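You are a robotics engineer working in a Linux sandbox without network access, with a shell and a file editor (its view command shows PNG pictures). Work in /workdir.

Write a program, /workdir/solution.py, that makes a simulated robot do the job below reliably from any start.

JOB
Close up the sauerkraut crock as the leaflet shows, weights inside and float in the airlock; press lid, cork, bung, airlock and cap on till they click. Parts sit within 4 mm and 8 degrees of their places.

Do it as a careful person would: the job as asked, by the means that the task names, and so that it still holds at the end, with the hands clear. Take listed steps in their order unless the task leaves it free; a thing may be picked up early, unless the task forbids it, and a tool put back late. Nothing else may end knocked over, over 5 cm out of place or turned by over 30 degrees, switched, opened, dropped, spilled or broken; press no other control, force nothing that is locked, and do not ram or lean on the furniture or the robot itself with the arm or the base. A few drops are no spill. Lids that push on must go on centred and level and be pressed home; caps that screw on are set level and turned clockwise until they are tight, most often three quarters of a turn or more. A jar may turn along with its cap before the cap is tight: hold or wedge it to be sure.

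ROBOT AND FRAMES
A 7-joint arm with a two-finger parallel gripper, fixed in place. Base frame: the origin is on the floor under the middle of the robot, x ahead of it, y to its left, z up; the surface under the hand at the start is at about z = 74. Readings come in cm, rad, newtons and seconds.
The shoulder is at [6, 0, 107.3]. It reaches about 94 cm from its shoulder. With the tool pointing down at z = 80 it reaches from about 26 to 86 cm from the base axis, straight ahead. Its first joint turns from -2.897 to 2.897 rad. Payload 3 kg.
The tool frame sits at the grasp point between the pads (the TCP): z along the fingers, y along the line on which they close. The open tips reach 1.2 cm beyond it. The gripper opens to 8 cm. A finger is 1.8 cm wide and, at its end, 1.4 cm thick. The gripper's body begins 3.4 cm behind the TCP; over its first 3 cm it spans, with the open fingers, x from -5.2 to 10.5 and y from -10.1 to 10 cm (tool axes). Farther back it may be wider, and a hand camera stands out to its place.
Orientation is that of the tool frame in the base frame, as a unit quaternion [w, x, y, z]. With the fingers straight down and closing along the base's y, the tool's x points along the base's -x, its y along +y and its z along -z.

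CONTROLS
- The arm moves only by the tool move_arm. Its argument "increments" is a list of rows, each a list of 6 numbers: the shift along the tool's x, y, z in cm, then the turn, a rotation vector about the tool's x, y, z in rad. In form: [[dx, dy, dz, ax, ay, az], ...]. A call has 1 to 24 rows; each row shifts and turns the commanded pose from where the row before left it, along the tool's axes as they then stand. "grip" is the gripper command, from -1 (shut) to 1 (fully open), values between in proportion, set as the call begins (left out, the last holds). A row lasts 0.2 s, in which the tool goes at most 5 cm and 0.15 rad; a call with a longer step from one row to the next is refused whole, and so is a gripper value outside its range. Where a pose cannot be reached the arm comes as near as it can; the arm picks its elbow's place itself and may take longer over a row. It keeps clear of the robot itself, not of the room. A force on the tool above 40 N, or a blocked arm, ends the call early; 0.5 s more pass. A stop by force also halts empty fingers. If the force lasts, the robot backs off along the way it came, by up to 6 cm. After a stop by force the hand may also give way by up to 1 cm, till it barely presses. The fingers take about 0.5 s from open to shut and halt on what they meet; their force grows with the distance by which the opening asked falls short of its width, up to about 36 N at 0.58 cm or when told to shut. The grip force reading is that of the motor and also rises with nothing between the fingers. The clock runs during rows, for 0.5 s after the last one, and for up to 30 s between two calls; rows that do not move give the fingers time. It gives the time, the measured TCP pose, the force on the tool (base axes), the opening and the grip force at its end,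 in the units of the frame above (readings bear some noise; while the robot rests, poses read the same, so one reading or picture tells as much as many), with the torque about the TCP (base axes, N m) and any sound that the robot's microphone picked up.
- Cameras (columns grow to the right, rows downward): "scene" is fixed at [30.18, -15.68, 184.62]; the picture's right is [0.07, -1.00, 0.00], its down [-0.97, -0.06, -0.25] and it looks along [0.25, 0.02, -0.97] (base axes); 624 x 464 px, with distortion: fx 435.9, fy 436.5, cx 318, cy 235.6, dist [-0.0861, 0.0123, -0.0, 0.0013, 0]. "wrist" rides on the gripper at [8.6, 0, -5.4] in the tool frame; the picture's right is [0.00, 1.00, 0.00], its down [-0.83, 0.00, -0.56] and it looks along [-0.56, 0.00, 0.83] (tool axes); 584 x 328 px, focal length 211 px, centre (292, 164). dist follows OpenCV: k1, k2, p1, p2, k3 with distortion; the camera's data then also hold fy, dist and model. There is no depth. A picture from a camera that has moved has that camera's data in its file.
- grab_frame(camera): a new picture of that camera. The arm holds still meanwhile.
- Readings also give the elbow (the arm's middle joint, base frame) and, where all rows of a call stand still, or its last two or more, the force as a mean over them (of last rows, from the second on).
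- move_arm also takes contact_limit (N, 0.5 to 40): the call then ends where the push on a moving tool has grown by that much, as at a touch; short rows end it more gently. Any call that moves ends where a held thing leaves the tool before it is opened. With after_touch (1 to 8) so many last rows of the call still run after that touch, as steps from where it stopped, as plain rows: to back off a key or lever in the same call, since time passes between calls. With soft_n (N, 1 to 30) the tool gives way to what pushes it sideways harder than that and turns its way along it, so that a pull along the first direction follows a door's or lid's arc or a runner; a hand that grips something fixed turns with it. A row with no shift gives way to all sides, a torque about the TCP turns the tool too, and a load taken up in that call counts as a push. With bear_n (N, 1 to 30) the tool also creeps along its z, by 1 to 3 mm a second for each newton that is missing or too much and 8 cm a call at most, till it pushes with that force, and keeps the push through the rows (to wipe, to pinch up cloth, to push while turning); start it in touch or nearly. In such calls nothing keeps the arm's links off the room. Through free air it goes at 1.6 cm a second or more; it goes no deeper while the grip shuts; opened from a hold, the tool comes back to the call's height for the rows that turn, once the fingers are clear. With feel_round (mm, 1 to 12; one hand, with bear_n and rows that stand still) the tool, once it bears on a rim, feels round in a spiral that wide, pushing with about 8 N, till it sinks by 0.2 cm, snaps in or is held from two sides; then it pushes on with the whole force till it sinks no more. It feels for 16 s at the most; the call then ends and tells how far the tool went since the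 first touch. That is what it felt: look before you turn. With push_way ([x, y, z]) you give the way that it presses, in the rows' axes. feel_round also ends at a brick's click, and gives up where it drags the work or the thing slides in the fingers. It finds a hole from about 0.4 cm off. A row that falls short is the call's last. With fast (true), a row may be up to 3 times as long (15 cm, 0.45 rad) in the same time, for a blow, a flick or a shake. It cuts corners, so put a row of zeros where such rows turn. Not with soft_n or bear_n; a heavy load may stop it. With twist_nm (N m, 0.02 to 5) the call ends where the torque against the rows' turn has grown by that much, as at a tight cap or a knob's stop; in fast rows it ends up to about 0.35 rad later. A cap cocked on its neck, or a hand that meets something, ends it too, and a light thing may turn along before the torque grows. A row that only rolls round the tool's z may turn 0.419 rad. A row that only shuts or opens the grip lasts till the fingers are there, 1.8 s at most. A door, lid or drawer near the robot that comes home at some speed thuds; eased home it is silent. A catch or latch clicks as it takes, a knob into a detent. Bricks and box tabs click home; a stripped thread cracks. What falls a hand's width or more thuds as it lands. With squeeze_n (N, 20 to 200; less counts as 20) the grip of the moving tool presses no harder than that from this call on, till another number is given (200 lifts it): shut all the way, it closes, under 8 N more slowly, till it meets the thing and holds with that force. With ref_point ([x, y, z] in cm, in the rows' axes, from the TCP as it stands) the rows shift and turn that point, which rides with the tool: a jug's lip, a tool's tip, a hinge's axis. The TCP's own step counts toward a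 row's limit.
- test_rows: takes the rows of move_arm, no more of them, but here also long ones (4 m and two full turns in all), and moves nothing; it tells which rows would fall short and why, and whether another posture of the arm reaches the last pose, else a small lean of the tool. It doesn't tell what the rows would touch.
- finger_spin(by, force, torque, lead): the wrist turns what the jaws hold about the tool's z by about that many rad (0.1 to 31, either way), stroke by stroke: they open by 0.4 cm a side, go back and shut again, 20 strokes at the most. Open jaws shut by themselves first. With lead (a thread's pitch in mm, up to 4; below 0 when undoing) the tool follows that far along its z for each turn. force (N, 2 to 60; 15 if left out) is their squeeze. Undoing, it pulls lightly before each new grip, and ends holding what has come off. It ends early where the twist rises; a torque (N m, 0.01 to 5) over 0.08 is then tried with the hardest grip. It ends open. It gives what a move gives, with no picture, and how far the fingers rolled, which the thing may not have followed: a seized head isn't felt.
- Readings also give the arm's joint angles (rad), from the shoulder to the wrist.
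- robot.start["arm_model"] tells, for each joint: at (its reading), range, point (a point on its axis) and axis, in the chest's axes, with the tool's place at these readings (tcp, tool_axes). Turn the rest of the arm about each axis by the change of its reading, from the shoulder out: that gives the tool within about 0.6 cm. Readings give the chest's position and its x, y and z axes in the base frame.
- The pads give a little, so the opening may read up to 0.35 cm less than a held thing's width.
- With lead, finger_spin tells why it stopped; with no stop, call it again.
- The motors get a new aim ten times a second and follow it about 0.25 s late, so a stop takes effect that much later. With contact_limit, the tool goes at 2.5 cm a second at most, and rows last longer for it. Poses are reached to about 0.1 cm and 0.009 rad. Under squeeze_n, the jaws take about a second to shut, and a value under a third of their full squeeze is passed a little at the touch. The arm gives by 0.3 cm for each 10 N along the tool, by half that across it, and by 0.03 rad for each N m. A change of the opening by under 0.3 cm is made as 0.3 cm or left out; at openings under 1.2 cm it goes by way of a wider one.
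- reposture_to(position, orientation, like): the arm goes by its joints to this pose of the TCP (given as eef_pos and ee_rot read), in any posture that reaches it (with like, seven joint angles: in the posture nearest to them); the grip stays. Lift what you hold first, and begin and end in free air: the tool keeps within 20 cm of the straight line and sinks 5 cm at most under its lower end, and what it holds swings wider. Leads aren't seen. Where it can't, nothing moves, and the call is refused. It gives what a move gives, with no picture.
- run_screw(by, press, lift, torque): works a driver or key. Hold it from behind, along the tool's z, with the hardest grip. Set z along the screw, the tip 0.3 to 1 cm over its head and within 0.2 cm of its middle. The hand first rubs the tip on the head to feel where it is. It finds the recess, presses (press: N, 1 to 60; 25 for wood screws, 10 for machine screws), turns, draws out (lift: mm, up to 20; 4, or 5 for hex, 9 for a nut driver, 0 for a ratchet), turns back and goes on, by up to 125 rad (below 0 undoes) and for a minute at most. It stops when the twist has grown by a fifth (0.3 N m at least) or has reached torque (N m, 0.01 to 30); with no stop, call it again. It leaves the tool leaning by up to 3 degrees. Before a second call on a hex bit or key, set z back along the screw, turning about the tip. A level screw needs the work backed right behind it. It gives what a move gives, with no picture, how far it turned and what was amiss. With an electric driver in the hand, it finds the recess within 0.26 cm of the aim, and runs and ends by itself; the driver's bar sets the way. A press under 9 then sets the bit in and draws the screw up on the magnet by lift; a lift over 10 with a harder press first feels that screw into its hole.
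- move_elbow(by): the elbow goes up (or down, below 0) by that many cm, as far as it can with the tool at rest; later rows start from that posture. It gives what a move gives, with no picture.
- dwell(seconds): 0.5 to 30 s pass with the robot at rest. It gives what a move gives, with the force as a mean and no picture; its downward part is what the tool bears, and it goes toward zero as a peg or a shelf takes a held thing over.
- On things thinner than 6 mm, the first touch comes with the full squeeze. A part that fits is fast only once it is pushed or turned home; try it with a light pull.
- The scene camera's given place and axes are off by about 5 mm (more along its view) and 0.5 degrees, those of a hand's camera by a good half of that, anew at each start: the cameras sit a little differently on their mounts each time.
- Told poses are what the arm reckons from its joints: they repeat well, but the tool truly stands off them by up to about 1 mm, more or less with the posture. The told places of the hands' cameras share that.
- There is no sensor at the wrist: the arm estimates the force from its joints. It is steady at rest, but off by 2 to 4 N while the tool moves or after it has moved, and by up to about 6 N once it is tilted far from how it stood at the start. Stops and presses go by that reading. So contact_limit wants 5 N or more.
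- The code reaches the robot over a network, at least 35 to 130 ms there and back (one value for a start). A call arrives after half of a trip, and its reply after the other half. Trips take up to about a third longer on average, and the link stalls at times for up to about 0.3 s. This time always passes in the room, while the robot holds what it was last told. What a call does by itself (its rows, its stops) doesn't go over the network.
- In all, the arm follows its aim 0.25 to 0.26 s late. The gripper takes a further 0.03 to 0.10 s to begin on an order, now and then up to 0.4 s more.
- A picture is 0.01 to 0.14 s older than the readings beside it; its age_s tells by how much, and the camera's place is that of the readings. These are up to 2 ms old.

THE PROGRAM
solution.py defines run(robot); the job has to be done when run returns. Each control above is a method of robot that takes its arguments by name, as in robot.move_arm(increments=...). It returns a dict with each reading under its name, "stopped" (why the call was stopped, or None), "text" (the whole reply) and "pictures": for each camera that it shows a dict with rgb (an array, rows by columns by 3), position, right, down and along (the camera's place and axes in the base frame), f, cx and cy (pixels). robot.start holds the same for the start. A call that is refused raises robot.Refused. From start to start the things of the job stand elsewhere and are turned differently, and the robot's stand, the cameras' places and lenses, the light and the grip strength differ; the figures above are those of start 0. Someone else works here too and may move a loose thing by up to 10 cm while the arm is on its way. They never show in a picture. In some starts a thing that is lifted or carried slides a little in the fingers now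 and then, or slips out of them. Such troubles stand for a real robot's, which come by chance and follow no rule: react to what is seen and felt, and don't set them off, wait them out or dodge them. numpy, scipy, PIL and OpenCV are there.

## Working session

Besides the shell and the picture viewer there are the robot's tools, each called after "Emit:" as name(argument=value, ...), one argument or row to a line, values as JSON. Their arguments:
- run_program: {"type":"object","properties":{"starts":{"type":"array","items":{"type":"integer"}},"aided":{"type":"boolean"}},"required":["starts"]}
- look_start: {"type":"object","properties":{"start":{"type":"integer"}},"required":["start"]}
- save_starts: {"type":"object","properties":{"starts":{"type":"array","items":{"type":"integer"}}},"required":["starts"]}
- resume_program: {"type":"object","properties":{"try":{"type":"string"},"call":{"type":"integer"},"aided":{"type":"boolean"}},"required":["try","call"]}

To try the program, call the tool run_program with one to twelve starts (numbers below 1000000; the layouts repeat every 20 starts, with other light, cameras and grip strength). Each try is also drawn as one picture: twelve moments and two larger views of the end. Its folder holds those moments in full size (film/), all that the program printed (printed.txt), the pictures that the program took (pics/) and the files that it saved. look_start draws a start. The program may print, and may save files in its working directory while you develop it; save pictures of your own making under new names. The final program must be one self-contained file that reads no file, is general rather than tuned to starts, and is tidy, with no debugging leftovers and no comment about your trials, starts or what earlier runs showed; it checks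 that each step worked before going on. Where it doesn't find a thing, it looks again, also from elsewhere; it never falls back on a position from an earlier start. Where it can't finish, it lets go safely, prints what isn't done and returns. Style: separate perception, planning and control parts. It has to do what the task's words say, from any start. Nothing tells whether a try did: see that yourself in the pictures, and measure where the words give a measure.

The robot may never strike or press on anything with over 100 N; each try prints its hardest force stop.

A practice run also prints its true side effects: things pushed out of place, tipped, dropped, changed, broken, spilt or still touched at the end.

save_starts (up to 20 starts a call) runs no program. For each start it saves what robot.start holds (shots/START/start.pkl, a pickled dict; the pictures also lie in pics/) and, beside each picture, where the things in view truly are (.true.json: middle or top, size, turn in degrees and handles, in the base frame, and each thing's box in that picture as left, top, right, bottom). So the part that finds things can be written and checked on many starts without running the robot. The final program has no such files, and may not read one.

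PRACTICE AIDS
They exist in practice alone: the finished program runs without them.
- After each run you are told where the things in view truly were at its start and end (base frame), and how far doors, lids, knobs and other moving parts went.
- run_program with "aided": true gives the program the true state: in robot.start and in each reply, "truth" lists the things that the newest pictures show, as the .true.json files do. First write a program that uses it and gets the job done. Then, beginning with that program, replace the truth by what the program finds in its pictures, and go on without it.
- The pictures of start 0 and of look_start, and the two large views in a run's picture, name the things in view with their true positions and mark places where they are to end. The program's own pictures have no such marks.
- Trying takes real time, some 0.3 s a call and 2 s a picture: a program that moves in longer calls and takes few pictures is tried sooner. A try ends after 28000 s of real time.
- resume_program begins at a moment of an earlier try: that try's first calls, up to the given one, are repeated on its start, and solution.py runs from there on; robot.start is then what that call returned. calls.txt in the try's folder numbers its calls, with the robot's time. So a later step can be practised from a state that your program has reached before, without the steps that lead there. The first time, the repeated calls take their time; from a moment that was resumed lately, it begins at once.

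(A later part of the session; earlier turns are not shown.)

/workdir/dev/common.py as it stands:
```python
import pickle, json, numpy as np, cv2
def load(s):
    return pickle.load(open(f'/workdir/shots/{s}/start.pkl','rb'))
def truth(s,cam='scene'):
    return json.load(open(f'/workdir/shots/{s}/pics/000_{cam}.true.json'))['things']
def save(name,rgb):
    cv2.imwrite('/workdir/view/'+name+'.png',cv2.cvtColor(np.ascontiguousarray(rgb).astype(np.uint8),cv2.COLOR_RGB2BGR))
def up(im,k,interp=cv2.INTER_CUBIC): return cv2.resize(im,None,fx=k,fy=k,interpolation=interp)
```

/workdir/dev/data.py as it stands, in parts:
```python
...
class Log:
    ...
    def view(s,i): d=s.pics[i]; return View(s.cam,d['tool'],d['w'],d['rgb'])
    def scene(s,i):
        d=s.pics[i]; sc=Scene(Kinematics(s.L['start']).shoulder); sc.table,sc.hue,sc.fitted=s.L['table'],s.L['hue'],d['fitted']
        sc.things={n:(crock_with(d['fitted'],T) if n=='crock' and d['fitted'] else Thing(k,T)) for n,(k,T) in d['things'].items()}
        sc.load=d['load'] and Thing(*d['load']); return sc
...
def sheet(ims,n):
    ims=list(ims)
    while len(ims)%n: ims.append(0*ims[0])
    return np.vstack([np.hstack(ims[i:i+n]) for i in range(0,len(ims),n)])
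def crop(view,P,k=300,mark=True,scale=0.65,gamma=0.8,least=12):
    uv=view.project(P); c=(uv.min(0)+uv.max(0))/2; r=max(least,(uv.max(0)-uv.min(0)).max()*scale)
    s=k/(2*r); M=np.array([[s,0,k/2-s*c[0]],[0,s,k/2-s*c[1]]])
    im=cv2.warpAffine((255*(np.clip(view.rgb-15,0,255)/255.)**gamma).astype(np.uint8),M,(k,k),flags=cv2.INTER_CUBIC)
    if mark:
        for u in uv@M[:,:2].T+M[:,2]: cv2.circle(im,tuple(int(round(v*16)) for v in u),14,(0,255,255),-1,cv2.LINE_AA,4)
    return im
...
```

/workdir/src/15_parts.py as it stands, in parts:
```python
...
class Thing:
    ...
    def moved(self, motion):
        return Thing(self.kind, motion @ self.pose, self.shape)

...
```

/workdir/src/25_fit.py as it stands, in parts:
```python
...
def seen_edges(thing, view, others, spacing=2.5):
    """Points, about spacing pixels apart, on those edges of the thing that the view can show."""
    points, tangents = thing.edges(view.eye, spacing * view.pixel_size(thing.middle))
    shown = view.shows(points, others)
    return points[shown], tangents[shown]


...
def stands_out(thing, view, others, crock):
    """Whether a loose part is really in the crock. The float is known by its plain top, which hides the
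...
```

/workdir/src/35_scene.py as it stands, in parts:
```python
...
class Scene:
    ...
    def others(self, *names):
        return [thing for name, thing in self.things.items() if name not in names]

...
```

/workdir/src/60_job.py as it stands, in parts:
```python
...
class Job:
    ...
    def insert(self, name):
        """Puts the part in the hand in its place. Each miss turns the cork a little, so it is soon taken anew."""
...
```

```bash
cd /workdir/dev && sed -n 624,665p ../runs/032_start60/trace.txt; cat data.py; cat ../src/25_fit.py ../src/30_find.py
```

```text
 403  560.9   > insert float
 403  560.9     > line_up float
 405  562.0       pic 66
 405  562.0       < follow_load (0s) True held [-0.66 -0.01  3.39] at [63.8  34.03 82.48] err [-0.   -0.07 -0.02] tilt 0.4/0 yaw 0/180.0 sup 0.65
 406  564.0       . repo 0  p [ 61.33   6.76 105.47] F [-0.  2. -0.] w 2.08  
 407  565.7       . repo 0  p [ 44.87 -11.75 103.48] F [ 0. -2. -0.] w 2.08  
 408  566.6       . move 2  p [ 45.06 -11.79 102.32] F [1. 2. 2.] w 2.08  
 410  567.7       pic 67
 410  567.7       < follow_load (0s) True held [-0.67 -0.01  3.38] at [ 45.   -11.84 100.39] err [ 0.   -0.04 -0.01] tilt 0.2/0 yaw -61/105.0 sup 0.42
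 410  567.7       < locate crock (0s) True at [ 44.89 -11.83  79.95] err [-0.01 -0.03 -0.05] tilt 0.0/0 yaw -150/-174.0 sup [0.65] n [439]
 411  569.1       . move 2  p [ 44.95 -11.81 100.72] F [2. 2. 0.] w 2.08  
 413  570.1       pic 68
 413  570.1       < follow_load (0s) True held [-0.68 -0.01  3.38] at [ 44.88 -11.83  98.75] err [-0.02 -0.03 -0.05] tilt 0.3/0 yaw -60/105.0 sup 0.28
 413  570.1       < locate crock (0s) True at [ 44.88 -11.82  79.95] err [-0.02 -0.02 -0.05] tilt 0.0/0 yaw -151/-174.0 sup [0.66] n [510]
 413  570.1     < line_up float (1s) 1.5707963267948992 left 2.60
 413  570.1     > feel_for_hole float
 414  571.7       . move 3  p [ 44.98 -11.78 100.16] F [ 2.  2. -1.] w 2.08  
 415  576.9       . move 23 {'contact_limit': 6} p [ 45.03 -11.76  98.5 ] F [1. 0. 1.] w 2.08  
 415  576.9       < note_touch (0s) [0.07 0.02 0.4 ] rim 1.80 True
 415  576.9     > send_home float
 416  578.1       . move 3 {'contact_limit': 7} p [ 45.04 -11.76  98.11] F [1. 1. 2.] w 2.08  
 416  578.1   < insert float (1s) None left 0.01
 416  578.1   > let_go float
 417  579.4     . move 1 {'grip': -0.26} p [ 45.03 -11.76  98.11] F [2. 1. 2.] w 2.98  
 418  581.1     . move 6  p [ 45.01 -11.7  102.07] F [0. 2. 2.] w 2.98  
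 419  581.9     . move 1  p [ 45.02 -11.73 104.09] F [ 0.  0. -1.] w 2.98  
 419  581.9   > secure float
 419  581.9     > inspect float
 420  583.0       . repo 0  p [ 48.23 -11.02 104.1 ] F [-0.  1. -1.] w 2.98  
 422  584.1       pic 69
 422  584.1       < locate crock (0s) True at [ 44.86 -11.82  79.94] err [-0.04 -0.02 -0.06] tilt 0.0/0 yaw -151/-174.0 sup [0.8] n [339]
 422  584.1       < locate_on_seat float (0s) False at [ 44.96 -11.81  94.06] err [-0.14 -0.01 -0.04] tilt 0.3/0 yaw -61/105.0 off [0.09 0.01 0.02] sup [0.17] n [69]
 423  586.2       . repo 0  p [ 53.39  -9.39 105.23] F [1. 1. 2.] w 2.98  
 425  587.3       pic 70
 425  587.3       < locate crock (0s) True at [ 44.85 -11.83  79.96] err [-0.05 -0.03 -0.04] tilt 0.0/0 yaw -151/-174.0 sup [0.8  0.67] n [339, 339]
 425  587.3       < locate_on_seat float (0s) False at [ 44.96 -11.81  94.06] err [-0.14 -0.01 -0.04] tilt 0.3/0 yaw -61/105.0 off [0.1  0.02 0.01] sup [0.17 0.15] n [69, 53]
 425  587.3       > seek float
 426  589.1         . repo 0  p [55.88 -8.57 96.26] F [2. 2. 0.] w 2.98  
 428  590.3         pic 71
 428  590.3         < search (1s) 
                float NONE
 429  592.8         . repo 0  p [ 47.28 -14.83 104.  ] F [-1.  1. -0.] w 2.98  
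import sys,glob,os,time; sys.path.insert(0,'/workdir/dev')
from common import *
for f in sorted(glob.glob('/workdir/src/*.py')): exec(compile(open(f).read(),f,'exec'))
np.set_printoptions(precision=3,suppress=True,linewidth=200)
NAMES={'sauerkraut crock':'crock','cabbage plate':'plate','crock weight':'weight','airlock float':'float','crock lid':'lid','cork':'cork','rubber bung':'bung','airlock':'airlock','airlock cap':'cap','airlock stand':'stand','leaflet':'leaflet'}
NOMINAL=pose([8.62,0,-5.44],np.array([[0,1,0],[-.8272,0,-.5619],[-.5619,0,.8272]]).T)
def survey_log(s): return pickle.load(open(glob.glob(f'/workdir/runs/01[12]_start{s}/log.pkl')[0],'rb'))
def truths(L):
    out={}
    for d in L:
        for t in d['truth'] or []: out[(NAMES[t['name']],round(t['centre'][0]),round(t['centre'][1]))]=t
    return [(k[0],t) for k,t in out.items()]
def camera_of(d,mount):
    c=Camera(d,pose(d['p'],d['R'])); c.mount=mount; return c
def mk(d,mount): return View(camera_of(d,mount),pose(d['p'],d['R']),d['w'],d['rgb'])
class Log:
        s.path=glob.glob(f'/workdir/runs/{path}*')[0] if not os.path.isdir(path) else path
        L=pickle.load(open(s.path+'/log.pkl','rb')); s.pics=L['pics']; s.L=L
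        s.cam=Camera.__new__(Camera); vars(s.cam).update(L['camera'])
    def view(s,i): d=s.pics[i]; return View(s.cam,d['tool'],d['w'],d['rgb'])
    def scene(s,i):
        d=s.pics[i]; sc=Scene(Kinematics(s.L['start']).shoulder); sc.table,sc.hue,sc.fitted=s.L['table'],s.L['hue'],d['fitted']
        sc.things={n:(crock_with(d['fitted'],T) if n=='crock' and d['fitted'] else Thing(k,T)) for n,(k,T) in d['things'].items()}
        sc.load=d['load'] and Thing(*d['load']); return sc
    def truth(s,i,kind,near):
        c=[t for t in s.pics[i]['truth'] if NAMES.get(t['name'])==kind]
        return min(c,key=lambda t:norm(near-t['centre'])) if c else None
def sheet(ims,n):
    ims=list(ims)
    while len(ims)%n: ims.append(0*ims[0])
    return np.vstack([np.hstack(ims[i:i+n]) for i in range(0,len(ims),n)])
def crop(view,P,k=300,mark=True,scale=0.65,gamma=0.8,least=12):
    uv=view.project(P); c=(uv.min(0)+uv.max(0))/2; r=max(least,(uv.max(0)-uv.min(0)).max()*scale)
    s=k/(2*r); M=np.array([[s,0,k/2-s*c[0]],[0,s,k/2-s*c[1]]])
    im=cv2.warpAffine((255*(np.clip(view.rgb-15,0,255)/255.)**gamma).astype(np.uint8),M,(k,k),flags=cv2.INTER_CUBIC)
    if mark:
        for u in uv@M[:,:2].T+M[:,2]: cv2.circle(im,tuple(int(round(v*16)) for v in u),14,(0,255,255),-1,cv2.LINE_AA,4)
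    return im
def label(im,t): cv2.putText(im,t,(3,14),0,0.45,(0,0,0),3); cv2.putText(im,t,(3,14),0,0.45,(255,255,255),1); return im

# How far a pose may be off: shifts along and turns about three axes.
ON_TABLE = np.array([2.0, 2.0, 0.0, 0.0, 0.0, 0.5])
UNMOVED = np.array([0.15, 0.15, 0.05, 0.0, 0.0, 0.01])
IN_HAND = np.array([0.08, 0.04, 0.12, 0.004, 0.015, 0.008])
BY_THE_HEAD = np.array([0.08, 0.06, 0.12, 0.013, 0.003, 0.033])  # the jaws don't straighten the tapered cork
ON_SEAT = np.array([0.3, 0.3, 0.1, 0.02, 0.02, 0.1])
# Bevels make small parts look larger or smaller than their models, by about this share.
SIZE_DOUBT = {"weight": 0.02, "cork": 0.06, "bung": 0.04, "float": 0.04, "cap": 0.03, "airlock": 0.02}
OPEN_SHADE = 0.1  # a cup's open end is darker inside than this


def seen_edges(thing, view, others, spacing=2.5):
    """Points, about spacing pixels apart, on those edges of the thing that the view can show."""
    points, tangents = thing.edges(view.eye, spacing * view.pixel_size(thing.middle))
    shown = view.shows(points, others)
    return points[shown], tangents[shown]


def clearest(thing, views, others, most):
    """The views that show most of the thing, nearest first."""
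    shares = np.array([view.share_shown(thing, others) for view in views])
    merit = shares ** 2 / np.array([view.pixel_size(thing.middle) for view in views])
    return [views[i] for i in np.argsort(-merit)[:most] if shares[i] > 0.3]


def scan(thing, views, others, shift, turn, axes=np.eye(3)):
    """The thing where its edges fit best, shifted along the first two axes by up to shift and turned
    about the third by up to turn."""
    step = 1.6 * min(view.pixel_size(thing.middle) for view in views)
    offsets = grid((shift, step), (shift, step), (0, 1)) @ axes.T
    best, best_fit = thing, -1.0
    for angle in grid((turn, min(0.2, 3 * step / thing.shape.reach)), (0, 1), (0, 1))[:, 0]:
        turned = thing.turned(angle, axes[:, 2])
        edges = [seen_edges(turned, view, others, 3.5) for view in views]
        fits = sum((v.agreement(p, t, offsets) for v, (p, t) in zip(views, edges) if len(p)), np.zeros(len(offsets)))
        fits /= sum(len(p) for p, _ in edges) + 10
        if fits.max() > best_fit:
            best, best_fit = turned.moved(pose(offsets[fits.argmax()])), fits.max()
    return best


def refine(thing, views, others, spread=ON_TABLE, axes=np.eye(3), prior=None, reaches=(3, 2, 2)):
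    """The thing drawn onto the edges in the views; spread is how far it may lie from prior."""
    prior = prior or thing
    for reach in reaches:
        edges = [(view, *seen_edges(thing, view, others)) for view in views]
        terms = [view.edge_terms(p, t, reach, axes, thing.middle) for view, p, t in edges if len(p)]
        if terms:
            turn = rotvec(thing.pose[:3, :3] @ prior.pose[:3, :3].T)
            so_far = np.r_[(thing.middle - prior.middle) @ axes, turn @ axes] * (spread > 0)
            step = robust_step(terms, reach / 3, spread, so_far, SIZE_DOUBT.get(thing.kind, 0.002))
            thing = thing.moved(displacement(step, axes, thing.middle))
    return thing


def support(thing, views, others):
    """How well the views bear out the thing's edges, from about 0 to 1."""
    edges = [seen_edges(thing, view, others) for view in views]
    total = sum(v.agreement(p, t, np.zeros((1, 3)))[0] for v, (p, t) in zip(views, edges) if len(p))
    return total / (sum(len(p) for p, _ in edges) + 10)


def likelier(kept, moved, views, others):
    """The moved thing if the views clearly favour it, else the kept one."""
    count = sum(len(seen_edges(kept, view, others)[0]) for view in views)
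    margin = 0.05 + 4 / (count + 10)
    return moved if support(moved, views, others) > support(kept, views, others) + margin else kept


def own_support(thing, view, others, crock):
    """The support from those of a thing's edges that don't run along the crock's."""
    points, tangents = seen_edges(thing, view, others)
    own = cKDTree(view.project(seen_edges(crock, view, [], 1.5)[0])).query(view.project(points))[0] > 2.5
    return view.agreement(points[own], tangents[own], np.zeros((1, 3)))[0] / (own.sum() + 10) if own.any() else 0.0


def stands_out(thing, view, others, crock):
    """Whether a loose part is really in the crock. The float is known by its plain top, which hides the
    airlock's pipe."""
    if thing.kind != "float":
        return own_support(thing, view, others, crock) > 0.38
    top = np.vstack([ring_points(radius, thing.shape.height, 0.15)[0] for radius in (0.1, 0.3, 0.5, 0.7)])
    hues = sample(view.colour, view.project(apply(thing.pose, top)))[:, 1:]
    return np.percentile(norm(hues - np.median(hues, axis=0), axis=1), 95) < 0.05


def mouth_shade(thing, view, others, height):
    """How much darker a cup's end face at that height is inside its wall than on it; None if it isn't seen."""
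    bore, radius = MOUTHS[thing.kind]
    centre, outward = apply(thing.pose, height * Z), thing.pose[:3, 2] * (1 if height else -1)
    wall, inside = (apply(thing.pose, ring_points(r, height, r / 5)[0]) for r in ((bore + radius) / 2, bore - 0.25))
    shown = view.shows(wall, others)
    if unit(view.eye - centre) @ outward < 0.35 or view.pixel_size(centre) > 0.16 or shown.mean() < 0.7:
        return None
    wall, inside = (np.log(sample(view.rgb, view.project(ring[shown]))[:, 0]) for ring in (wall, inside))
    return np.percentile(wall - inside, 70)


def right_way_round(thing, views, others):
    """A cup as it is or end for end, as the newest view of one of its ends has it."""
    for view, height in itertools.product(reversed(views), (0.0, thing.shape.height)):
        shade = mouth_shade(thing, view, others, height)
        if shade is not None:
            return thing if (shade > OPEN_SHADE) == (height == 0) else thing.end_for_end()
    return thing


def match(thing, views, others, shift, turn):
    """A thing that rests about there, fitted to the views, and its support. Small parts are tried both
    ways round."""
    found = refine(scan(thing, views, others, shift, turn * thing.has_heading), views, others)
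    if thing.kind in MOUTHS:
        found = right_way_round(found, views, others)
    elif thing.kind in SMALL and thing.lies:
        other = refine(scan(found.end_for_end(), views, others, 0.3, 0.3), views, others)
        found = max(found, other, key=lambda each: support(each, views, others))
    elif thing.kind in SMALL:
        other = refine(scan(thing.end_for_end(), views, others, shift, 0), views, others)
        found = likelier(found, other, views, others)
    return found, support(found, views, others)

# ======================================================================================
# Perception: finding things on the table
# ======================================================================================

TABLE = 74.0
TABLE_SPREAD = np.array([0.15, 0.035, 0.05])

# The least support at which a thing counts as seen; weights and cork are faint against wood.
FAIR_SUPPORT = {"crock": 0.38, "half-weighted crock": 0.38, "closed crock": 0.38, "lid": 0.45, "plate": 0.45,
                "stand": 0.35, "weight": 0.27, "airlock": 0.38, "cap": 0.42, "bung": 0.45, "float": 0.45, "cork": 0.3}


def table_hue(views):
    """The commonest strong hue in the views."""
    hues = np.vstack([view.colour[::4, ::4, 1:].reshape(-1, 2) for view in views])
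    counts, *borders = np.histogram2d(*hues.T, bins=100, range=[(-1, 1)] * 2, weights=np.sum(hues ** 2, axis=1))
    peak = np.unravel_index(ndimage.gaussian_filter(counts, 1.0).argmax(), counts.shape)
    rough = np.array([border[i] + 0.01 for border, i in zip(borders, peak)])
    return np.median(hues[norm(hues - rough, axis=1) < 0.08], axis=0)


def table_colour(view, hue):
    """The table's colour in one view."""
    colours = view.colour[::4, ::4].reshape(-1, 3)
    alike = norm(colours[:, 1:] - hue, axis=1) < 0.06
    return np.r_[np.median(colours[alike if alike.any() else slice(None), 0]), hue]


def outline(thing, view):
    """The thing's convex outline in a view, in pixels."""
    points = thing.points
    ahead = apply(inv(view.pose), points)[:, 2] > 2
    return cv2.convexHull(np.round(view.project(points[ahead])).astype(np.int32)) if ahead.any() else None


class TopView:
    """A part of the table from above, put together from views."""

    CELL = 0.4

    def __init__(self, views, hue, middle, half_width):
        self.views, self.hue = views, hue
        steps = np.arange(-half_width, half_width, self.CELL)
        self.cells = box_corners(middle[0] + steps, middle[1] + steps, [TABLE]).reshape(len(steps), -1, 3)

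    def layers(self, height, others):
        """For each view the colours against the table's at that height over the cells, and their weight."""
        points = self.cells + height * Z
        for view in self.views:
            free = view.past_fingers.copy()
            for hull in (outline(other, view) for other in others):
                if hull is not None:
                    cv2.polylines(cv2.fillConvexPoly(free, hull, 0), [hull], True, 0, 3)
            pixels = view.project(points)
            weight = sample(free, pixels) * view.frames(pixels) / np.sum((points - view.eye) ** 2, axis=2) ** 2
            yield sample(view.colour, pixels) - table_colour(view, self.hue), weight

    def bare(self):
        """The cells at which some view shows the table's own colour."""
        shown = [(weight > 0) & (norm(colour[..., 1:] / TABLE_SPREAD[1:], axis=2) < 2.5)
                 for colour, weight in self.layers(0, [])]
        return ndimage.binary_opening(ndimage.binary_closing(np.any(shown, axis=0)), iterations=2)

    def blobs(self, thing, others, allowed, by_tint):
        """Places where a patch of the thing's size stands out, by the thing's tint or by any colour."""
        points = thing.points
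        height = (0.85 if thing.kind == "crock" else 0.5) * (points[:, 2].max() - TABLE)
        tint = np.array(TINTS[thing.kind]) / TABLE_SPREAD
        total, weights = 0, 1e-15
        for colour, weight in self.layers(height, others):
            if by_tint:
                share = (colour / TABLE_SPREAD) @ tint / (tint @ tint)
                share = np.clip(np.minimum(share, 3 - share), -0.5, 1.2)
            else:
                share = np.minimum(norm(colour / TABLE_SPREAD, axis=2) / 4, 1)
            total, weights = total + weight * share, weights + weight
        seen = (weights > 1e-12).astype(float)
        radius = np.sqrt(cv2.contourArea(hull_of(points)) / np.pi) / self.CELL
        inner, outer = (ndimage.gaussian_filter(total / weights, share * radius)
                        / (ndimage.gaussian_filter(seen, share * radius) + 0.1) for share in (0.55, 1.3))
        contrast = (inner - outer) * seen
        peaks = (contrast == ndimage.maximum_filter(contrast, int(2 * radius) | 1)) & (contrast > 0.04) & allowed
        return self.cells[peaks][np.argsort(-contrast[peaks])[:5]]


def hull_of(cells):
    return cv2.convexHull(cells[:, :2].astype(np.float32))[:, 0]


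def depth_within(hull, points):
    """How far points lie inside a convex polygon (below 0 outside)."""
    along = unit(np.roll(hull, -1, axis=0) - hull)
    inward = along[:, ::-1] * [-1, 1]
    return (points[..., :2] @ inward.T - np.sum(hull * inward, axis=1)).min(axis=-1)


def find_table(top):
    """The outline of the largest stretch of bare table."""
    labels, count = ndimage.label(top.bare())
    if not count:
        return None
    cells = top.cells[labels == np.bincount(labels[labels > 0]).argmax()]
    return cv2.approxPolyDP(hull_of(cells), 1.0, True)[:, 0]


def find_leaflet(top, shoulder):
    """The leaflet, by its straight foot with bare table ahead of it and beside it; or None."""
    bare, best_fit, best = top.bare().astype(np.float32), 0.6, None
    steps = np.arange(-64, 65) * top.CELL
    places = box_corners(steps, steps, [0]).reshape(len(steps), -1, 3)
    for yaw in np.arange(-np.pi, np.pi, 3 * DEG):
        deep, wide = places @ level(yaw), np.abs(places @ level(yaw + np.pi / 2))
        paper = (deep > 0) & (deep < 3) & (wide < 21)
        ahead, beside = (deep < 0) & (deep > -2) & (wide < 21), (np.abs(deep - 1) < 2) & (np.abs(wide - 22) < 1)
        kernel = 0.6 * ahead / ahead.sum() + 0.4 * beside / beside.sum() - paper / paper.sum()
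        fits = cv2.filter2D(bare, -1, kernel, borderType=cv2.BORDER_CONSTANT)
        fits *= unit(top.cells - shoulder) @ level(yaw) > 0.4
        if fits.max() > best_fit:
            foot = top.cells.reshape(-1, 3)[fits.argmax()]
            best_fit, best = fits.max(), pose(foot + 9.65 * level(yaw), rot(yaw * Z)) @ RESTS["leaflet"][0]
    return None if best is None else refine(Thing("leaflet", best), top.views, [], reaches=(5, 3))


def tint_fine(thing, views, others, hue):
    """What is taken off a thing's support where no view shows it in the colour of its kind. Glare can
    hide the colour of the large glazed parts, so their fine is small."""
    errors, wanted = [np.inf], np.array(TINTS[thing.kind])
    for view in views:
        points = thing.samples(150)
        local = apply(inv(thing.pose), points)
        in_mouth = (local[:, 2] < 0.01) & (norm(local[:, :2], axis=1) < MOUTHS.get(thing.kind, (0,))[0])
        points = points[view.shows(points, others + [thing]) & ~in_mouth]
        if len(points):
            pixels = view.project(0.85 * points + 0.15 * thing.middle)
            tint = np.median(sample(view.colour, pixels), axis=0) - table_colour(view, hue)
            errors.append(norm((tint - wanted) / (TABLE_SPREAD * [1.5, 1, 1] + 0.2 * np.abs(wanted))))
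    return min(0.15 * max(min(errors) - 1.5, 0), 0.1 if thing.shape.reach > 5 else 1)


def candidates(kind, top, others, allowed):
    """Matches for a thing of that kind, the likeliest first, each with its support."""
    for by_tint, rest in itertools.product((True, False), RESTS[kind][:2]):
        for place in top.blobs(Thing(kind, pose(TABLE * Z) @ rest), others, allowed, by_tint):
            thing = Thing(kind, pose(place) @ rest)
            views = clearest(thing, top.views, others, 3)
            if views:
                thing, fit = match(thing, views, others, 0.8 + 0.2 * thing.shape.reach, np.pi)
                yield thing, fit - tint_fine(thing, views, others, top.hue)


def find(kind, top, others, allowed):
    """The best match for a thing of that kind in the top view, or None."""
    best, best_fit = None, FAIR_SUPPORT[kind]
    for thing, fit in candidates(kind, top, others, allowed):
        if fit > best_fit:
            best, best_fit = thing, fit
        if fit > FAIR_SUPPORT[kind] + 0.15:
            break
    return best
```

```bash
cd /workdir/dev && cat > /tmp/v.py <<'E'
import sys; sys.path.insert(0,'/workdir/dev')
from data import *
L=Log('032_start60')
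ims=[]
for i in (67,68,69,70):
    v=L.view(i); sc=L.scene(i)
    th=sc.things.get('float') or sc.load.moved(v.tool)
    P=seen_edges(th,v,sc.others('float'))[0]
    ims.append(crop(v,P,400,False,1.0)); ims.append(crop(v,P,400,True,1.0))
    if 'float' in sc.things: print(stands_out(th,v,sc.others('float'),sc.things['crock']))
save('t',sheet(ims,4))
E
cp /tmp/v.py v.py; python v.py
```

```text
True
True
```

View /workdir/view/t.png

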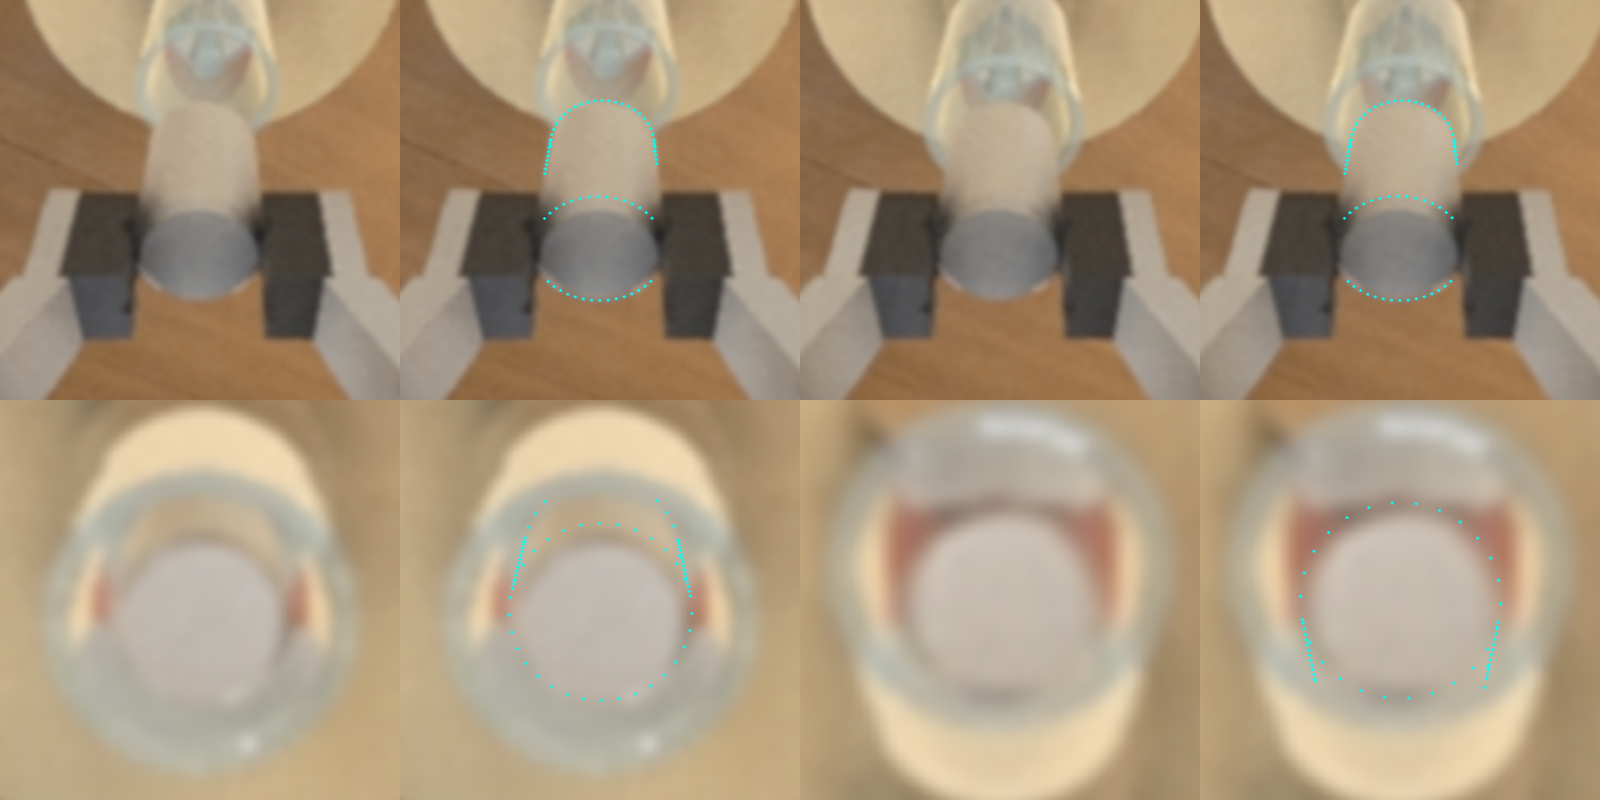

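```bash
cd /workdir && cat src/10_shapes.py src/15_parts.py; grep -h "locate_on_seat float" runs/03[012]*/trace.txt | awk '{$1="";$2="";print}' | cut -c1-220
```

```text
# ======================================================================================
# Part models
# ======================================================================================


class Section:
    """A polygon with a fast inside test; a thin skin counts as outside."""

    CELL = 0.02

    def __init__(self, polygon):
        polygon = np.asarray(polygon, float)
        self.low = polygon.min(0) - 5 * self.CELL
        cells = np.round((polygon - self.low) / self.CELL).astype(np.int32)
        grid = np.zeros(cells.max(0)[::-1] + 6, np.uint8)
        self.grid = cv2.erode(cv2.fillPoly(grid, [cells], 1), np.ones((5, 5), np.uint8)) > 0

    def contains(self, a, b):
        i = np.clip((a - self.low[0]) / self.CELL + 0.5, 0, self.grid.shape[1] - 1).astype(int)
        j = np.clip((b - self.low[1]) / self.CELL + 0.5, 0, self.grid.shape[0] - 1).astype(int)
        return self.grid[j, i]


def line_points(a, b, step):
    """Evenly spread points between a and b, and the line's direction at each."""
    a, b = np.asarray(a, float), np.asarray(b, float)
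    count = max(1, int(round(norm(b - a) / step)))
    points = a + (np.arange(count)[:, None] + 0.5) / count * (b - a)
    return points, np.tile(unit(b - a), (count, 1))


def ring_points(radius, height, step):
    angles = np.linspace(0, 2 * np.pi, max(12, int(2 * np.pi * radius / step)), endpoint=False)
    out = np.c_[np.cos(angles), np.sin(angles), 0 * angles]
    return radius * out + height * Z, np.cross(Z, out)


def joined(pairs):
    pairs = list(pairs) or [(np.zeros((0, 3)), np.zeros((0, 3)))]
    return np.vstack([p[0] for p in pairs]), np.vstack([p[1] for p in pairs])


class Lathe:
    """A solid of revolution. profile runs from the axis over the outside and back to the axis, as
    (radius, height); rims are the circles and sides the stretches that show as edges. The circle between
    a chamfer at the foot and the side above it shows only where the chamfer is hidden."""

    def __init__(self, profile, rims, sides=(), at=(0.0, 0.0), is_chamfered=False):
        self.profile, self.rims, self.sides, self.is_chamfered = np.array(profile, float), rims, sides, is_chamfered
        self.at = np.array([at[0], at[1], 0.0])
        self.section = Section(np.vstack([self.profile, self.profile[::-1] * [-1, 1]]))

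    def contains(self, p):
        return self.section.contains(np.hypot(p[..., 0] - self.at[0], p[..., 1] - self.at[1]), p[..., 2])

    def edges(self, eye, step):
        eye = eye - self.at
        found = [ring_points(r, z, step) for r, z in self.rims]
        if self.is_chamfered:
            (r0, z0), (r1, z1) = self.profile[1:3]
            points, tangents = ring_points(r1, z1, step)
            outward = points * [1, 1, 0] / r1 * (z1 - z0) - (r1 - r0) * Z
            averted = np.sum(outward * (eye - points), axis=1) < 0
            found.append((points[averted], tangents[averted]))
        for (r0, z0), (r1, z1) in self.sides:
            cosine = (r0 + (r1 - r0) * (eye[2] - z0) / (z1 - z0)) / (np.hypot(eye[0], eye[1]) + 1e-9)
            if abs(cosine) < 0.98:
                for sign in (-1, 1):
                    out = level(heading(eye) + sign * np.arccos(cosine))
                    found.append(line_points(r0 * out + z0 * Z, r1 * out + z1 * Z, step))
        points, tangents = joined(found)
        return points + self.at, tangents

    def surface(self, step):
        places = [p for a, b in zip(self.profile, self.profile[1:]) for p in line_points(a, b, step)[0]]
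        return np.vstack([ring_points(r, z, step)[0] for r, z in places + list(self.profile)]) + self.at


class Prism:
    """An upright prism. corners are the polygon's points whose upright edges are sharp."""

    def __init__(self, polygon, low, high, corners=(), foot=True):
        self.polygon, self.low, self.high = np.array(polygon, float), low, high
        self.corners, self.foot = corners, foot
        self.section = Section(self.polygon)

    def contains(self, p):
        inside = self.section.contains(p[..., 0], p[..., 1])
        return inside & (p[..., 2] > self.low - 0.01) & (p[..., 2] < self.high - 0.04)

    def border(self, height, step):
        loop = np.c_[self.polygon, np.full(len(self.polygon), height)]
        points, tangents = joined(line_points(a, b, 0.05) for a, b in zip(loop, np.roll(loop, -1, 0)))
        every = max(1, int(step / 0.05))
        return points[every // 2::every], tangents[every // 2::every]

    def edges(self, eye, step):
        found = [self.border(self.high, step)] + ([self.border(self.low, step)] if self.foot else [])
        found += [line_points((*self.polygon[i], self.low), (*self.polygon[i], self.high), step)
                  for i in self.corners]
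        return joined(found)

    def surface(self, step):
        heights = np.linspace(self.low, self.high, 2 + int((self.high - self.low) / step))
        low, high = self.polygon.min(0), self.polygon.max(0)
        top = box_corners(np.arange(low[0] + step / 2, high[0], step),
                          np.arange(low[1] + step / 2, high[1], step), [self.high])
        top = top[self.section.contains(top[:, 0], top[:, 1])]
        return np.vstack([self.border(z, step)[0] for z in heights] + [top])


class Shape:
    """A union of solids in a part's own frame: z is up when it is fitted, the origin at its foot."""

    def __init__(self, *solids, step=0.6):
        self.solids = solids
        self.points = np.vstack([s.surface(step) for s in solids])
        self.height = self.points[:, 2].max()
        self.middle = (self.points.min(0) + self.points.max(0)) / 2
        self.reach = norm(self.points - self.middle, axis=1).max()

    def contains(self, p):
        return np.any([s.contains(p) for s in self.solids], axis=0)

    def hides(self, points, eye):
        """Which of the points lie behind this shape as seen from eye (all in the shape's frame)."""
        way = unit(eye - points)
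        nearest = np.sum((self.middle - points) * way, axis=1)
        chord = self.reach ** 2 - np.sum((points + nearest[:, None] * way - self.middle) ** 2, axis=1)
        first, last = (np.maximum(nearest + side * np.sqrt(np.maximum(chord, 0)), 0) for side in (-1, 1))
        hidden = last > first
        steps = first[hidden, None] + (last - first)[hidden, None] * np.linspace(0.08, 1, 48) ** 2
        hidden[hidden] = self.contains(points[hidden, None] + steps[..., None] * way[hidden, None]).any(axis=1)
        return hidden

    def edges(self, eye, step):
        points, tangents = joined(s.edges(eye, step) for s in self.solids)
        seen = ~self.hides(points, eye)
        return points[seen], tangents[seen]


def rectangle(x0, x1, y0, y1):
    return [(x0, y0), (x1, y0), (x1, y1), (x0, y1)]


def half_disc(radius, notch, gap):
    """The outline of a weight: the part of a ring with y above gap."""
    arcs = [np.linspace(np.arcsin(gap / r), np.pi - np.arcsin(gap / r), n) for r, n in ((radius, 40), (notch, 10))]
    return [radius * level(a)[:2] for a in arcs[0]] + [notch * level(a)[:2] for a in arcs[1][::-1]]


def plug(foot, top, height, bore=0.0):
    """A tapered plug, narrow end down."""
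    profile = [(bore, 0), (foot, 0), (top, height), (bore, height)]
    rims = [(foot, 0), (top, height)] + ([(bore, height)] if bore else [])
    return Lathe(profile, rims, [((foot, 0), (top, height))])


def collar(radius, bore, low, high, floor, at=(0.0, 0.0)):
    profile = [(0, floor - 0.2), (radius, floor - 0.2), (radius, high), (bore, high), (bore, floor), (0, floor)]
    return Lathe(profile, [(radius, high), (bore, high)], [((radius, low), (radius, high))], at)

CORK_HOLE = (4.9, 0.0)

SHAPES = {
    "crock": Shape(Lathe([(0, 0), (7.2, 0), (7.35, 12), (6.4, 12), (6.4, 6.5), (0, 6.5)],
                         rims=[(7.2, 0), (7.35, 12), (6.4, 12), (6.4, 6.5)], sides=[((7.2, 0), (7.35, 12))])),
    "plate": Shape(Lathe([(0, 0), (6.1, 0), (6.1, 0.6), (0.9, 0.6), (0.9, 4.2), (0, 4.2)],
                         rims=[(6.1, 0), (6.1, 0.6), (0.9, 4.2)], sides=[((0.9, 0.6), (0.9, 4.2))])),
    "weight": Shape(Prism(half_disc(6.0, 1.2, 0.25), 0, 1.6, corners=(0, 39, 40, 49)),
                    Prism(rectangle(-0.6, 0.6, 1.7, 4.9), 1.6, 3.2, corners=range(4), foot=False)),
    "lid": Shape(Lathe([(0, 0), (6.3, 0), (6.3, 0.8), (7.6, 0.8), (7.6, 1.6), (0, 1.6)],
                       rims=[(7.6, 0.8), (7.6, 1.6)]),
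                 collar(2.2, 1.22, 1.6, 3.6, 1.6), collar(1.4, 0.89, 1.6, 2.8, 1.6, CORK_HOLE)),
    "cork": Shape(Lathe([(0, 0), (0.72, 0), (0.86, 0.25), (1.0, 2.68), (0, 2.68)],
                        rims=[(0.72, 0), (1.0, 2.68)], sides=[((0.86, 0.25), (1.03, 2.55))], is_chamfered=True)),
    "bung": Shape(plug(1.1, 1.3, 2.9, bore=0.5)),
    "airlock": Shape(Lathe([(0, 0), (0.45, 0), (0.45, 2.8), (1.8, 3.05), (1.8, 8), (1.55, 8), (1.55, 4), (0, 4)],
                           rims=[(0.45, 0), (1.8, 3.05), (1.8, 8)],
                           sides=[((0.45, 0), (0.45, 2.8)), ((1.8, 3.05), (1.8, 8))])),
    "float": Shape(plug(1.1, 1.1, 3.0)),
    "cap": Shape(plug(2.15, 2.15, 1.3)),
    "stand": Shape(Prism(rectangle(-3.5, 3.5, -3.5, 3.5), 0, 2.6, corners=range(4))),
    "camera": Shape(Lathe([(0, -8), (8, -8), (8, 8), (0, 8)], rims=[]), step=2.0),
    "leaflet": Shape(Prism([(-9.65, 0), (9.65, 0), (5.45, 26.5)], -21, 21, corners=(0, 2)), step=1.0),
}

# The cups that are open at the foot: their inner and outer radius.
MOUTHS = {"cap": (1.87, 2.15), "float": (0.78, 1.1)}

# Each part's colour against the table's: brightness, red over green, green over blue (logarithms).
TINTS = {"crock": (0.2, -0.33, -0.08), "plate": (0.67, -0.33, -0.29), "weight": (-0.45, 0.1, -0.05),
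         "lid": (0.5, -0.19, -0.08), "cork": (0.2, -0.05, 0.01), "bung": (-0.4, 0.67, -0.04),
         "airlock": (0.35, -0.38, -0.3), "float": (0.72, -0.33, -0.29), "cap": (-0.15, 0.97, -0.24),
         "stand": (-0.45, 0.03, -0.12)}


def lying(kind, slope, height):
    """A round part on its side, its top toward x and its middle at that height over the origin."""
    R = rot((np.pi / 2 - slope) * Y)
    return pose(height * Z - R @ SHAPES[kind].middle, R)


def standing(kind):
    return pose(-SHAPES[kind].middle * [1, 1, 0])


def on_head(kind):
    return pose(SHAPES[kind].height * Z, rot(np.pi * Y))


# The ways in which each kind can rest on a table at height 0, the usual one first.
LYING = {"cork": lying("cork", 5 * DEG, 0.93), "bung": lying("bung", 4 * DEG, 1.2), "float": lying("float", 0, 1.1),
         "airlock": lying("airlock", 0, 1.8), "cap": lying("cap", 0, 2.15)}
RESTS = {kind: [standing(kind)] for kind in SHAPES}
RESTS["leaflet"] = [pose(R=rot(np.pi / 2 * X))]
RESTS.update({kind: [LYING[kind], standing(kind), on_head(kind)] for kind in ("cork", "airlock")})
RESTS.update({kind: [standing(kind), LYING[kind], on_head(kind)] for kind in ("bung", "float", "cap")})
ROUND = {"crock", "plate", "cork", "bung", "airlock", "float", "cap"}


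class Thing:
    """A part of some kind at a pose."""

    def __init__(self, kind, at, shape=None):
        self.kind, self.shape, self.pose = kind, shape or SHAPES[kind], at
        self.middle = apply(at, self.shape.middle)

    def moved(self, motion):
        return Thing(self.kind, motion @ self.pose, self.shape)

    def turned(self, angle, axis=Z):
        return self.moved(displacement(np.r_[0, 0, 0, angle * axis], np.eye(3), self.middle))

    def end_for_end(self):
        return self.turned(np.pi, Z if self.lies else X)

    @property
    def points(self):
        return apply(self.pose, self.shape.points)

    def samples(self, count):
        return apply(self.pose, self.shape.points[::max(1, len(self.shape.points) // count)])

    @property
    def lies(self):
        return abs(self.pose[2, 2]) < 0.5

    @property
    def is_upturned(self):
        return self.pose[2, 2] <= -0.5

    @property
    def has_heading(self):
        return self.kind not in ROUND or self.lies

    def at_rest(self, height):
        """The thing as it would most nearly rest on a surface at that height."""
        rest = min(RESTS[self.kind], key=lambda each: abs(each[2, 2] - self.pose[2, 2]))
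        way = 2 if abs(rest[2, 2]) < 0.5 else 0
        turn = rot((heading(self.pose[:3, way]) - heading(rest[:3, way])) * Z)
        return Thing(self.kind, pose((*self.middle[:2], height), turn) @ rest)

    def hides(self, points, eye):
        back = inv(self.pose)
        return self.shape.hides(apply(back, points), apply(back, eye))

    def edges(self, eye, step):
        points, tangents = self.shape.edges(apply(inv(self.pose), eye), step)
        return apply(self.pose, points), tangents @ self.pose[:3, :3].T


class Assembly:
    """Things that act as one shape. Only the firm ones lend it their edges."""

    def __init__(self, firm, loose):
        self.firm, self.members = firm, firm + loose
        self.points = np.vstack([member.points for member in self.members])
        self.middle, self.height = firm[-1].middle * Z, self.points[:, 2].max()
        self.reach = max(member.shape.reach for member in firm)

    def hides(self, points, eye):
        return np.any([member.hides(points, eye) for member in self.members], axis=0)

    def edges(self, eye, step):
        points, tangents = joined(member.edges(eye, step) for member in self.firm)
        seen = ~self.hides(points, eye)
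        return points[seen], tangents[seen]


# The leaflet's steps in their order, with each part's place in the crock's frame.
SEATS = {"plate": pose(6.4 * Z), "first weight": pose(6.9 * Z), "second weight": pose(6.9 * Z, rot(np.pi * Z)),
         "lid": pose(11.2 * Z), "cork": pose((*CORK_HOLE, 13.05)), "bung": pose(13.35 * Z),
         "airlock": pose(14.5 * Z), "float": pose(18.6 * Z), "cap": pose(21.65 * Z)}
# The height of the rim that each kind has to pass; the float falls the rest of its way from the airlock's.
RIMS = {"plate": 12.0, "weight": 12.0, "lid": 12.0, "cork": 14.0, "bung": 14.8, "airlock": 16.25, "float": 22.5,
        "cap": 22.5}
FALLS = {"float": 2.1}
CLICKS = {"lid", "cork", "bung", "airlock", "cap"}
SMALL = {"cork", "bung", "airlock", "float", "cap"}
SETS_HEADING = {"first weight", "lid"}


def kind_of(name):
    return name.split()[-1]


def entry_depth(name):
    """How far a part's foot goes down past its rim before it is let go."""
    return RIMS[kind_of(name)] - SEATS[name][2, 3] - FALLS.get(name, 0.0)


def crock_with(names, at):
    """The crock at that pose with the named parts fitted."""
    parts = {name: Thing(kind_of(name), SEATS[name]) for name in names}
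    crock = Thing("crock", np.eye(4))
    if "lid" in parts:
        return Thing("closed crock", at, Assembly([parts[name] for name in names if name in CLICKS], [crock]))
    if list(parts)[-1] == "first weight":
        return Thing("half-weighted crock", at, Assembly([parts["first weight"], crock], [parts["plate"]]))
    return Thing("crock", at, Assembly([crock], list(parts.values())))

  < locate_on_seat float (0s) True at [ 45.01 -11.85 93.87] err [ 0.01 0.05 -0.23] tilt 0.2/0 yaw -60/119.0 off [ 0.12 -0.06 -0.08] sup [0.39] n [66]
  < locate_on_seat float (0s) True at [46.12 53.46 94.1 ] err [-0.18 -0.04 0. ] tilt 0.1/0 yaw -45/49.0 off [-0.15 -0.06 0.02] sup [0.62] n [32]
  < locate_on_seat float (0s) True at [56.43 -5.32 94.07] err [-0.07 0.08 -0.03] tilt 0.1/0 yaw -45/57.0 off [-0.01 0.08 0.01] sup [0.57] n [32]
  < locate_on_seat float (0s) True at [56.1 -3.75 94.05] err [-0.2 -0.15 -0.05] tilt 0.3/0 yaw -61/86.0 off [-0.1 -0.1 0.08] sup [0.58] n [32]
  < locate_on_seat float (0s) True at [70.61 10.65 94.08] err [ 0.21 -0.05 -0.02] tilt 0.1/0 yaw -30/-91.0 off [ 0.16 -0.09 0.04] sup [0.65] n [32]
  < locate_on_seat float (0s) True at [71.43 -8.53 93.95] err [ 0.03 0.07 -0.15] tilt 0.2/0 yaw -29/48.0 off [ 0.3 -0.18 0.01] sup [0.45] n [32]
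  < locate_on_seat float (0s) True at [59.89 -6.67 94.02] err [-0.11 0.03 -0.08] tilt 0.1/0 yaw 2/117.0 off [0.06 0.11 0.02] sup [0.45] n [32]
  < locate_on_seat float (0s) True at [67.48 -2.67 94.08] err [-0.12 0.23 -0.02] tilt 0.1/0 yaw -13/-76.0 off [-0.01 0.02 0.08] sup [0.54] n [32]
  < locate_on_seat float (0s) True at [ 64.64 -10.16 94.01] err [-0.16 0.14 -0.09] tilt 0.1/0 yaw -29/-106.0 off [-0.08 0.09 0.04] sup [0.54] n [32]
  < locate_on_seat float (0s) True at [58.87 37.52 93.98] err [ 0.07 0.12 -0.12] tilt 0.1/0 yaw -91/128.0 off [ 0.2 0.02 -0.02] sup [0.57] n [32]
  < locate_on_seat float (0s) True at [ 44.88 -11.95 93.92] err [-0.02 -0.05 -0.18] tilt 0.1/0 yaw -45/135.0 off [ 0.04 -0.04 -0.04] sup [0.41] n [67]
  < locate_on_seat float (0s) True at [46.16 53.45 93.98] err [-0.14 -0.15 -0.12] tilt 0.2/0 yaw -61/39.0 off [-0.09 -0.05 0.04] sup [0.62] n [32]
  < locate_on_seat float (0s) True at [56.58 -5.44 94.11] err [-0.02 -0.14 0.01] tilt 0.2/0 yaw -29/67.0 off [ 0.1 -0.04 0.06] sup [0.54] n [32]
  < locate_on_seat float (0s) True at [64.87 -4.69 94.09] err [-0.13 0.01 -0.01] tilt 0.4/0 yaw -59/-130.0 off [-0.03 -0.04 0.01] sup [0.57] n [32]
  < locate_on_seat float (0s) True at [53.34 1.23 94.07] err [-0.16 0.03 -0.03] tilt 0.3/0 yaw 1/-92.0 off [-0.11 0.06 0.03] sup [0.6] n [32]
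  < locate_on_seat float (0s) True at [56.33 -3.62 93.96] err [ 0.13 -0.12 -0.14] tilt 0.1/0 yaw -30/126.0 off [ 0.13 -0.04 0.02] sup [0.56] n [32]
  < locate_on_seat float (0s) True at [55.41 39.13 94.13] err [0.01 0.13 0.03] tilt 0.1/0 yaw -14/-67.0 off [0. 0.05 0.12] sup [0.59] n [32]
  < locate_on_seat float (0s) True at [70.19 10.68 94.02] err [-0.21 0.08 -0.08] tilt 0.1/0 yaw -46/-111.0 off [-0.12 0.03 0.09] sup [0.64] n [32]
  < locate_on_seat float (0s) True at [59.92 -6.82 94.02] err [-0.08 0.08 -0.08] tilt 0.4/0 yaw -14/101.0 off [0.03 0.01 0.01] sup [0.53] n [32]
  < locate_on_seat float (0s) True at [58.9 30.39 94.08] err [-0.1 0.09 -0.02] tilt 0.2/0 yaw -31/118.0 off [ 0.02 -0.01 0.09] sup [0.55] n [32]
  < locate_on_seat float (0s) True at [71.32 -8.32 94.03] err [ 0.02 0.08 -0.07] tilt 0.4/0 yaw 1/68.0 off [0.04 0.06 0.02] sup [0.58] n [32]
  < locate_on_seat float (0s) True at [67.51 -2.46 94.16] err [0.01 0.14 0.06] tilt 0.1/0 yaw 16/-47.0 off [-0.07 0.23 0.03] sup [0.58] n [32]
  < locate_on_seat float (0s) True at [58.28 7.15 93.99] err [ 0.08 -0.05 -0.11] tilt 0.5/0 yaw -14/-154.0 off [0.13 0.01 0.03] sup [0.61] n [32]
  < locate_on_seat float (0s) True at [65.35 -2.47 94.07] err [-0.05 -0.07 -0.03] tilt 0.3/0 yaw -30/-136.0 off [-0.01 -0.14 0.03] sup [0.52] n [32]
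  < locate_on_seat float (0s) True at [84.67 10.5 93.94] err [ 0.07 -0.1 -0.16] tilt 0.0/0 yaw 61/-62.0 off [ 0.15 -0.07 -0.05] sup [0.5] n [32]
  < locate_on_seat float (0s) True at [58.93 37.49 93.81] err [-0.07 0.09 -0.29] tilt 0.0/0 yaw -29/-171.0 off [ 0.01 0.12 -0.02] sup [0.55] n [32]
  < locate_on_seat float (0s) True at [ 64.72 -10.1 94.06] err [-0.08 0.2 -0.04] tilt 0.1/0 yaw -44/-126.0 off [-0.05 0.11 0.08] sup [0.56] n [32]
  < locate_on_seat float (0s) True at [59.94 -1.36 93.99] err [ 0.24 -0.06 -0.11] tilt 0.3/0 yaw -16/-144.0 off [ 0.13 -0.02 -0.01] sup [0.59] n [32]
  < locate_on_seat float (0s) True at [64.72 -4.95 94.11] err [-0.18 -0.05 0.01] tilt 0.4/0 yaw -44/7.0 off [-0.02 0.04 0.09] sup [0.48] n [32]
  < locate_on_seat float (0s) True at [ 67.55 -12.82 93.97] err [ 0.15 -0.02 -0.13] tilt 0.2/0 yaw 77/94.0 off [ 0.1 0.04 -0. ] sup [0.64] n [32]
  < locate_on_seat float (0s) False at [ 44.96 -11.81 94.06] err [-0.14 -0.01 -0.04] tilt 0.3/0 yaw -61/105.0 off [0.09 0.01 0.02] sup [0.17] n [69]
  < locate_on_seat float (0s) False at [ 44.96 -11.81 94.06] err [-0.14 -0.01 -0.04] tilt 0.3/0 yaw -61/105.0 off [0.1 0.02 0.01] sup [0.17 0.15] n [69, 53]
  < locate_on_seat float (0s) True at [46.17 53.34 94.07] err [-0.13 -0.16 -0.03] tilt 0.1/0 yaw 14/108.0 off [-0.02 -0.16 -0. ] sup [0.58] n [32]
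```

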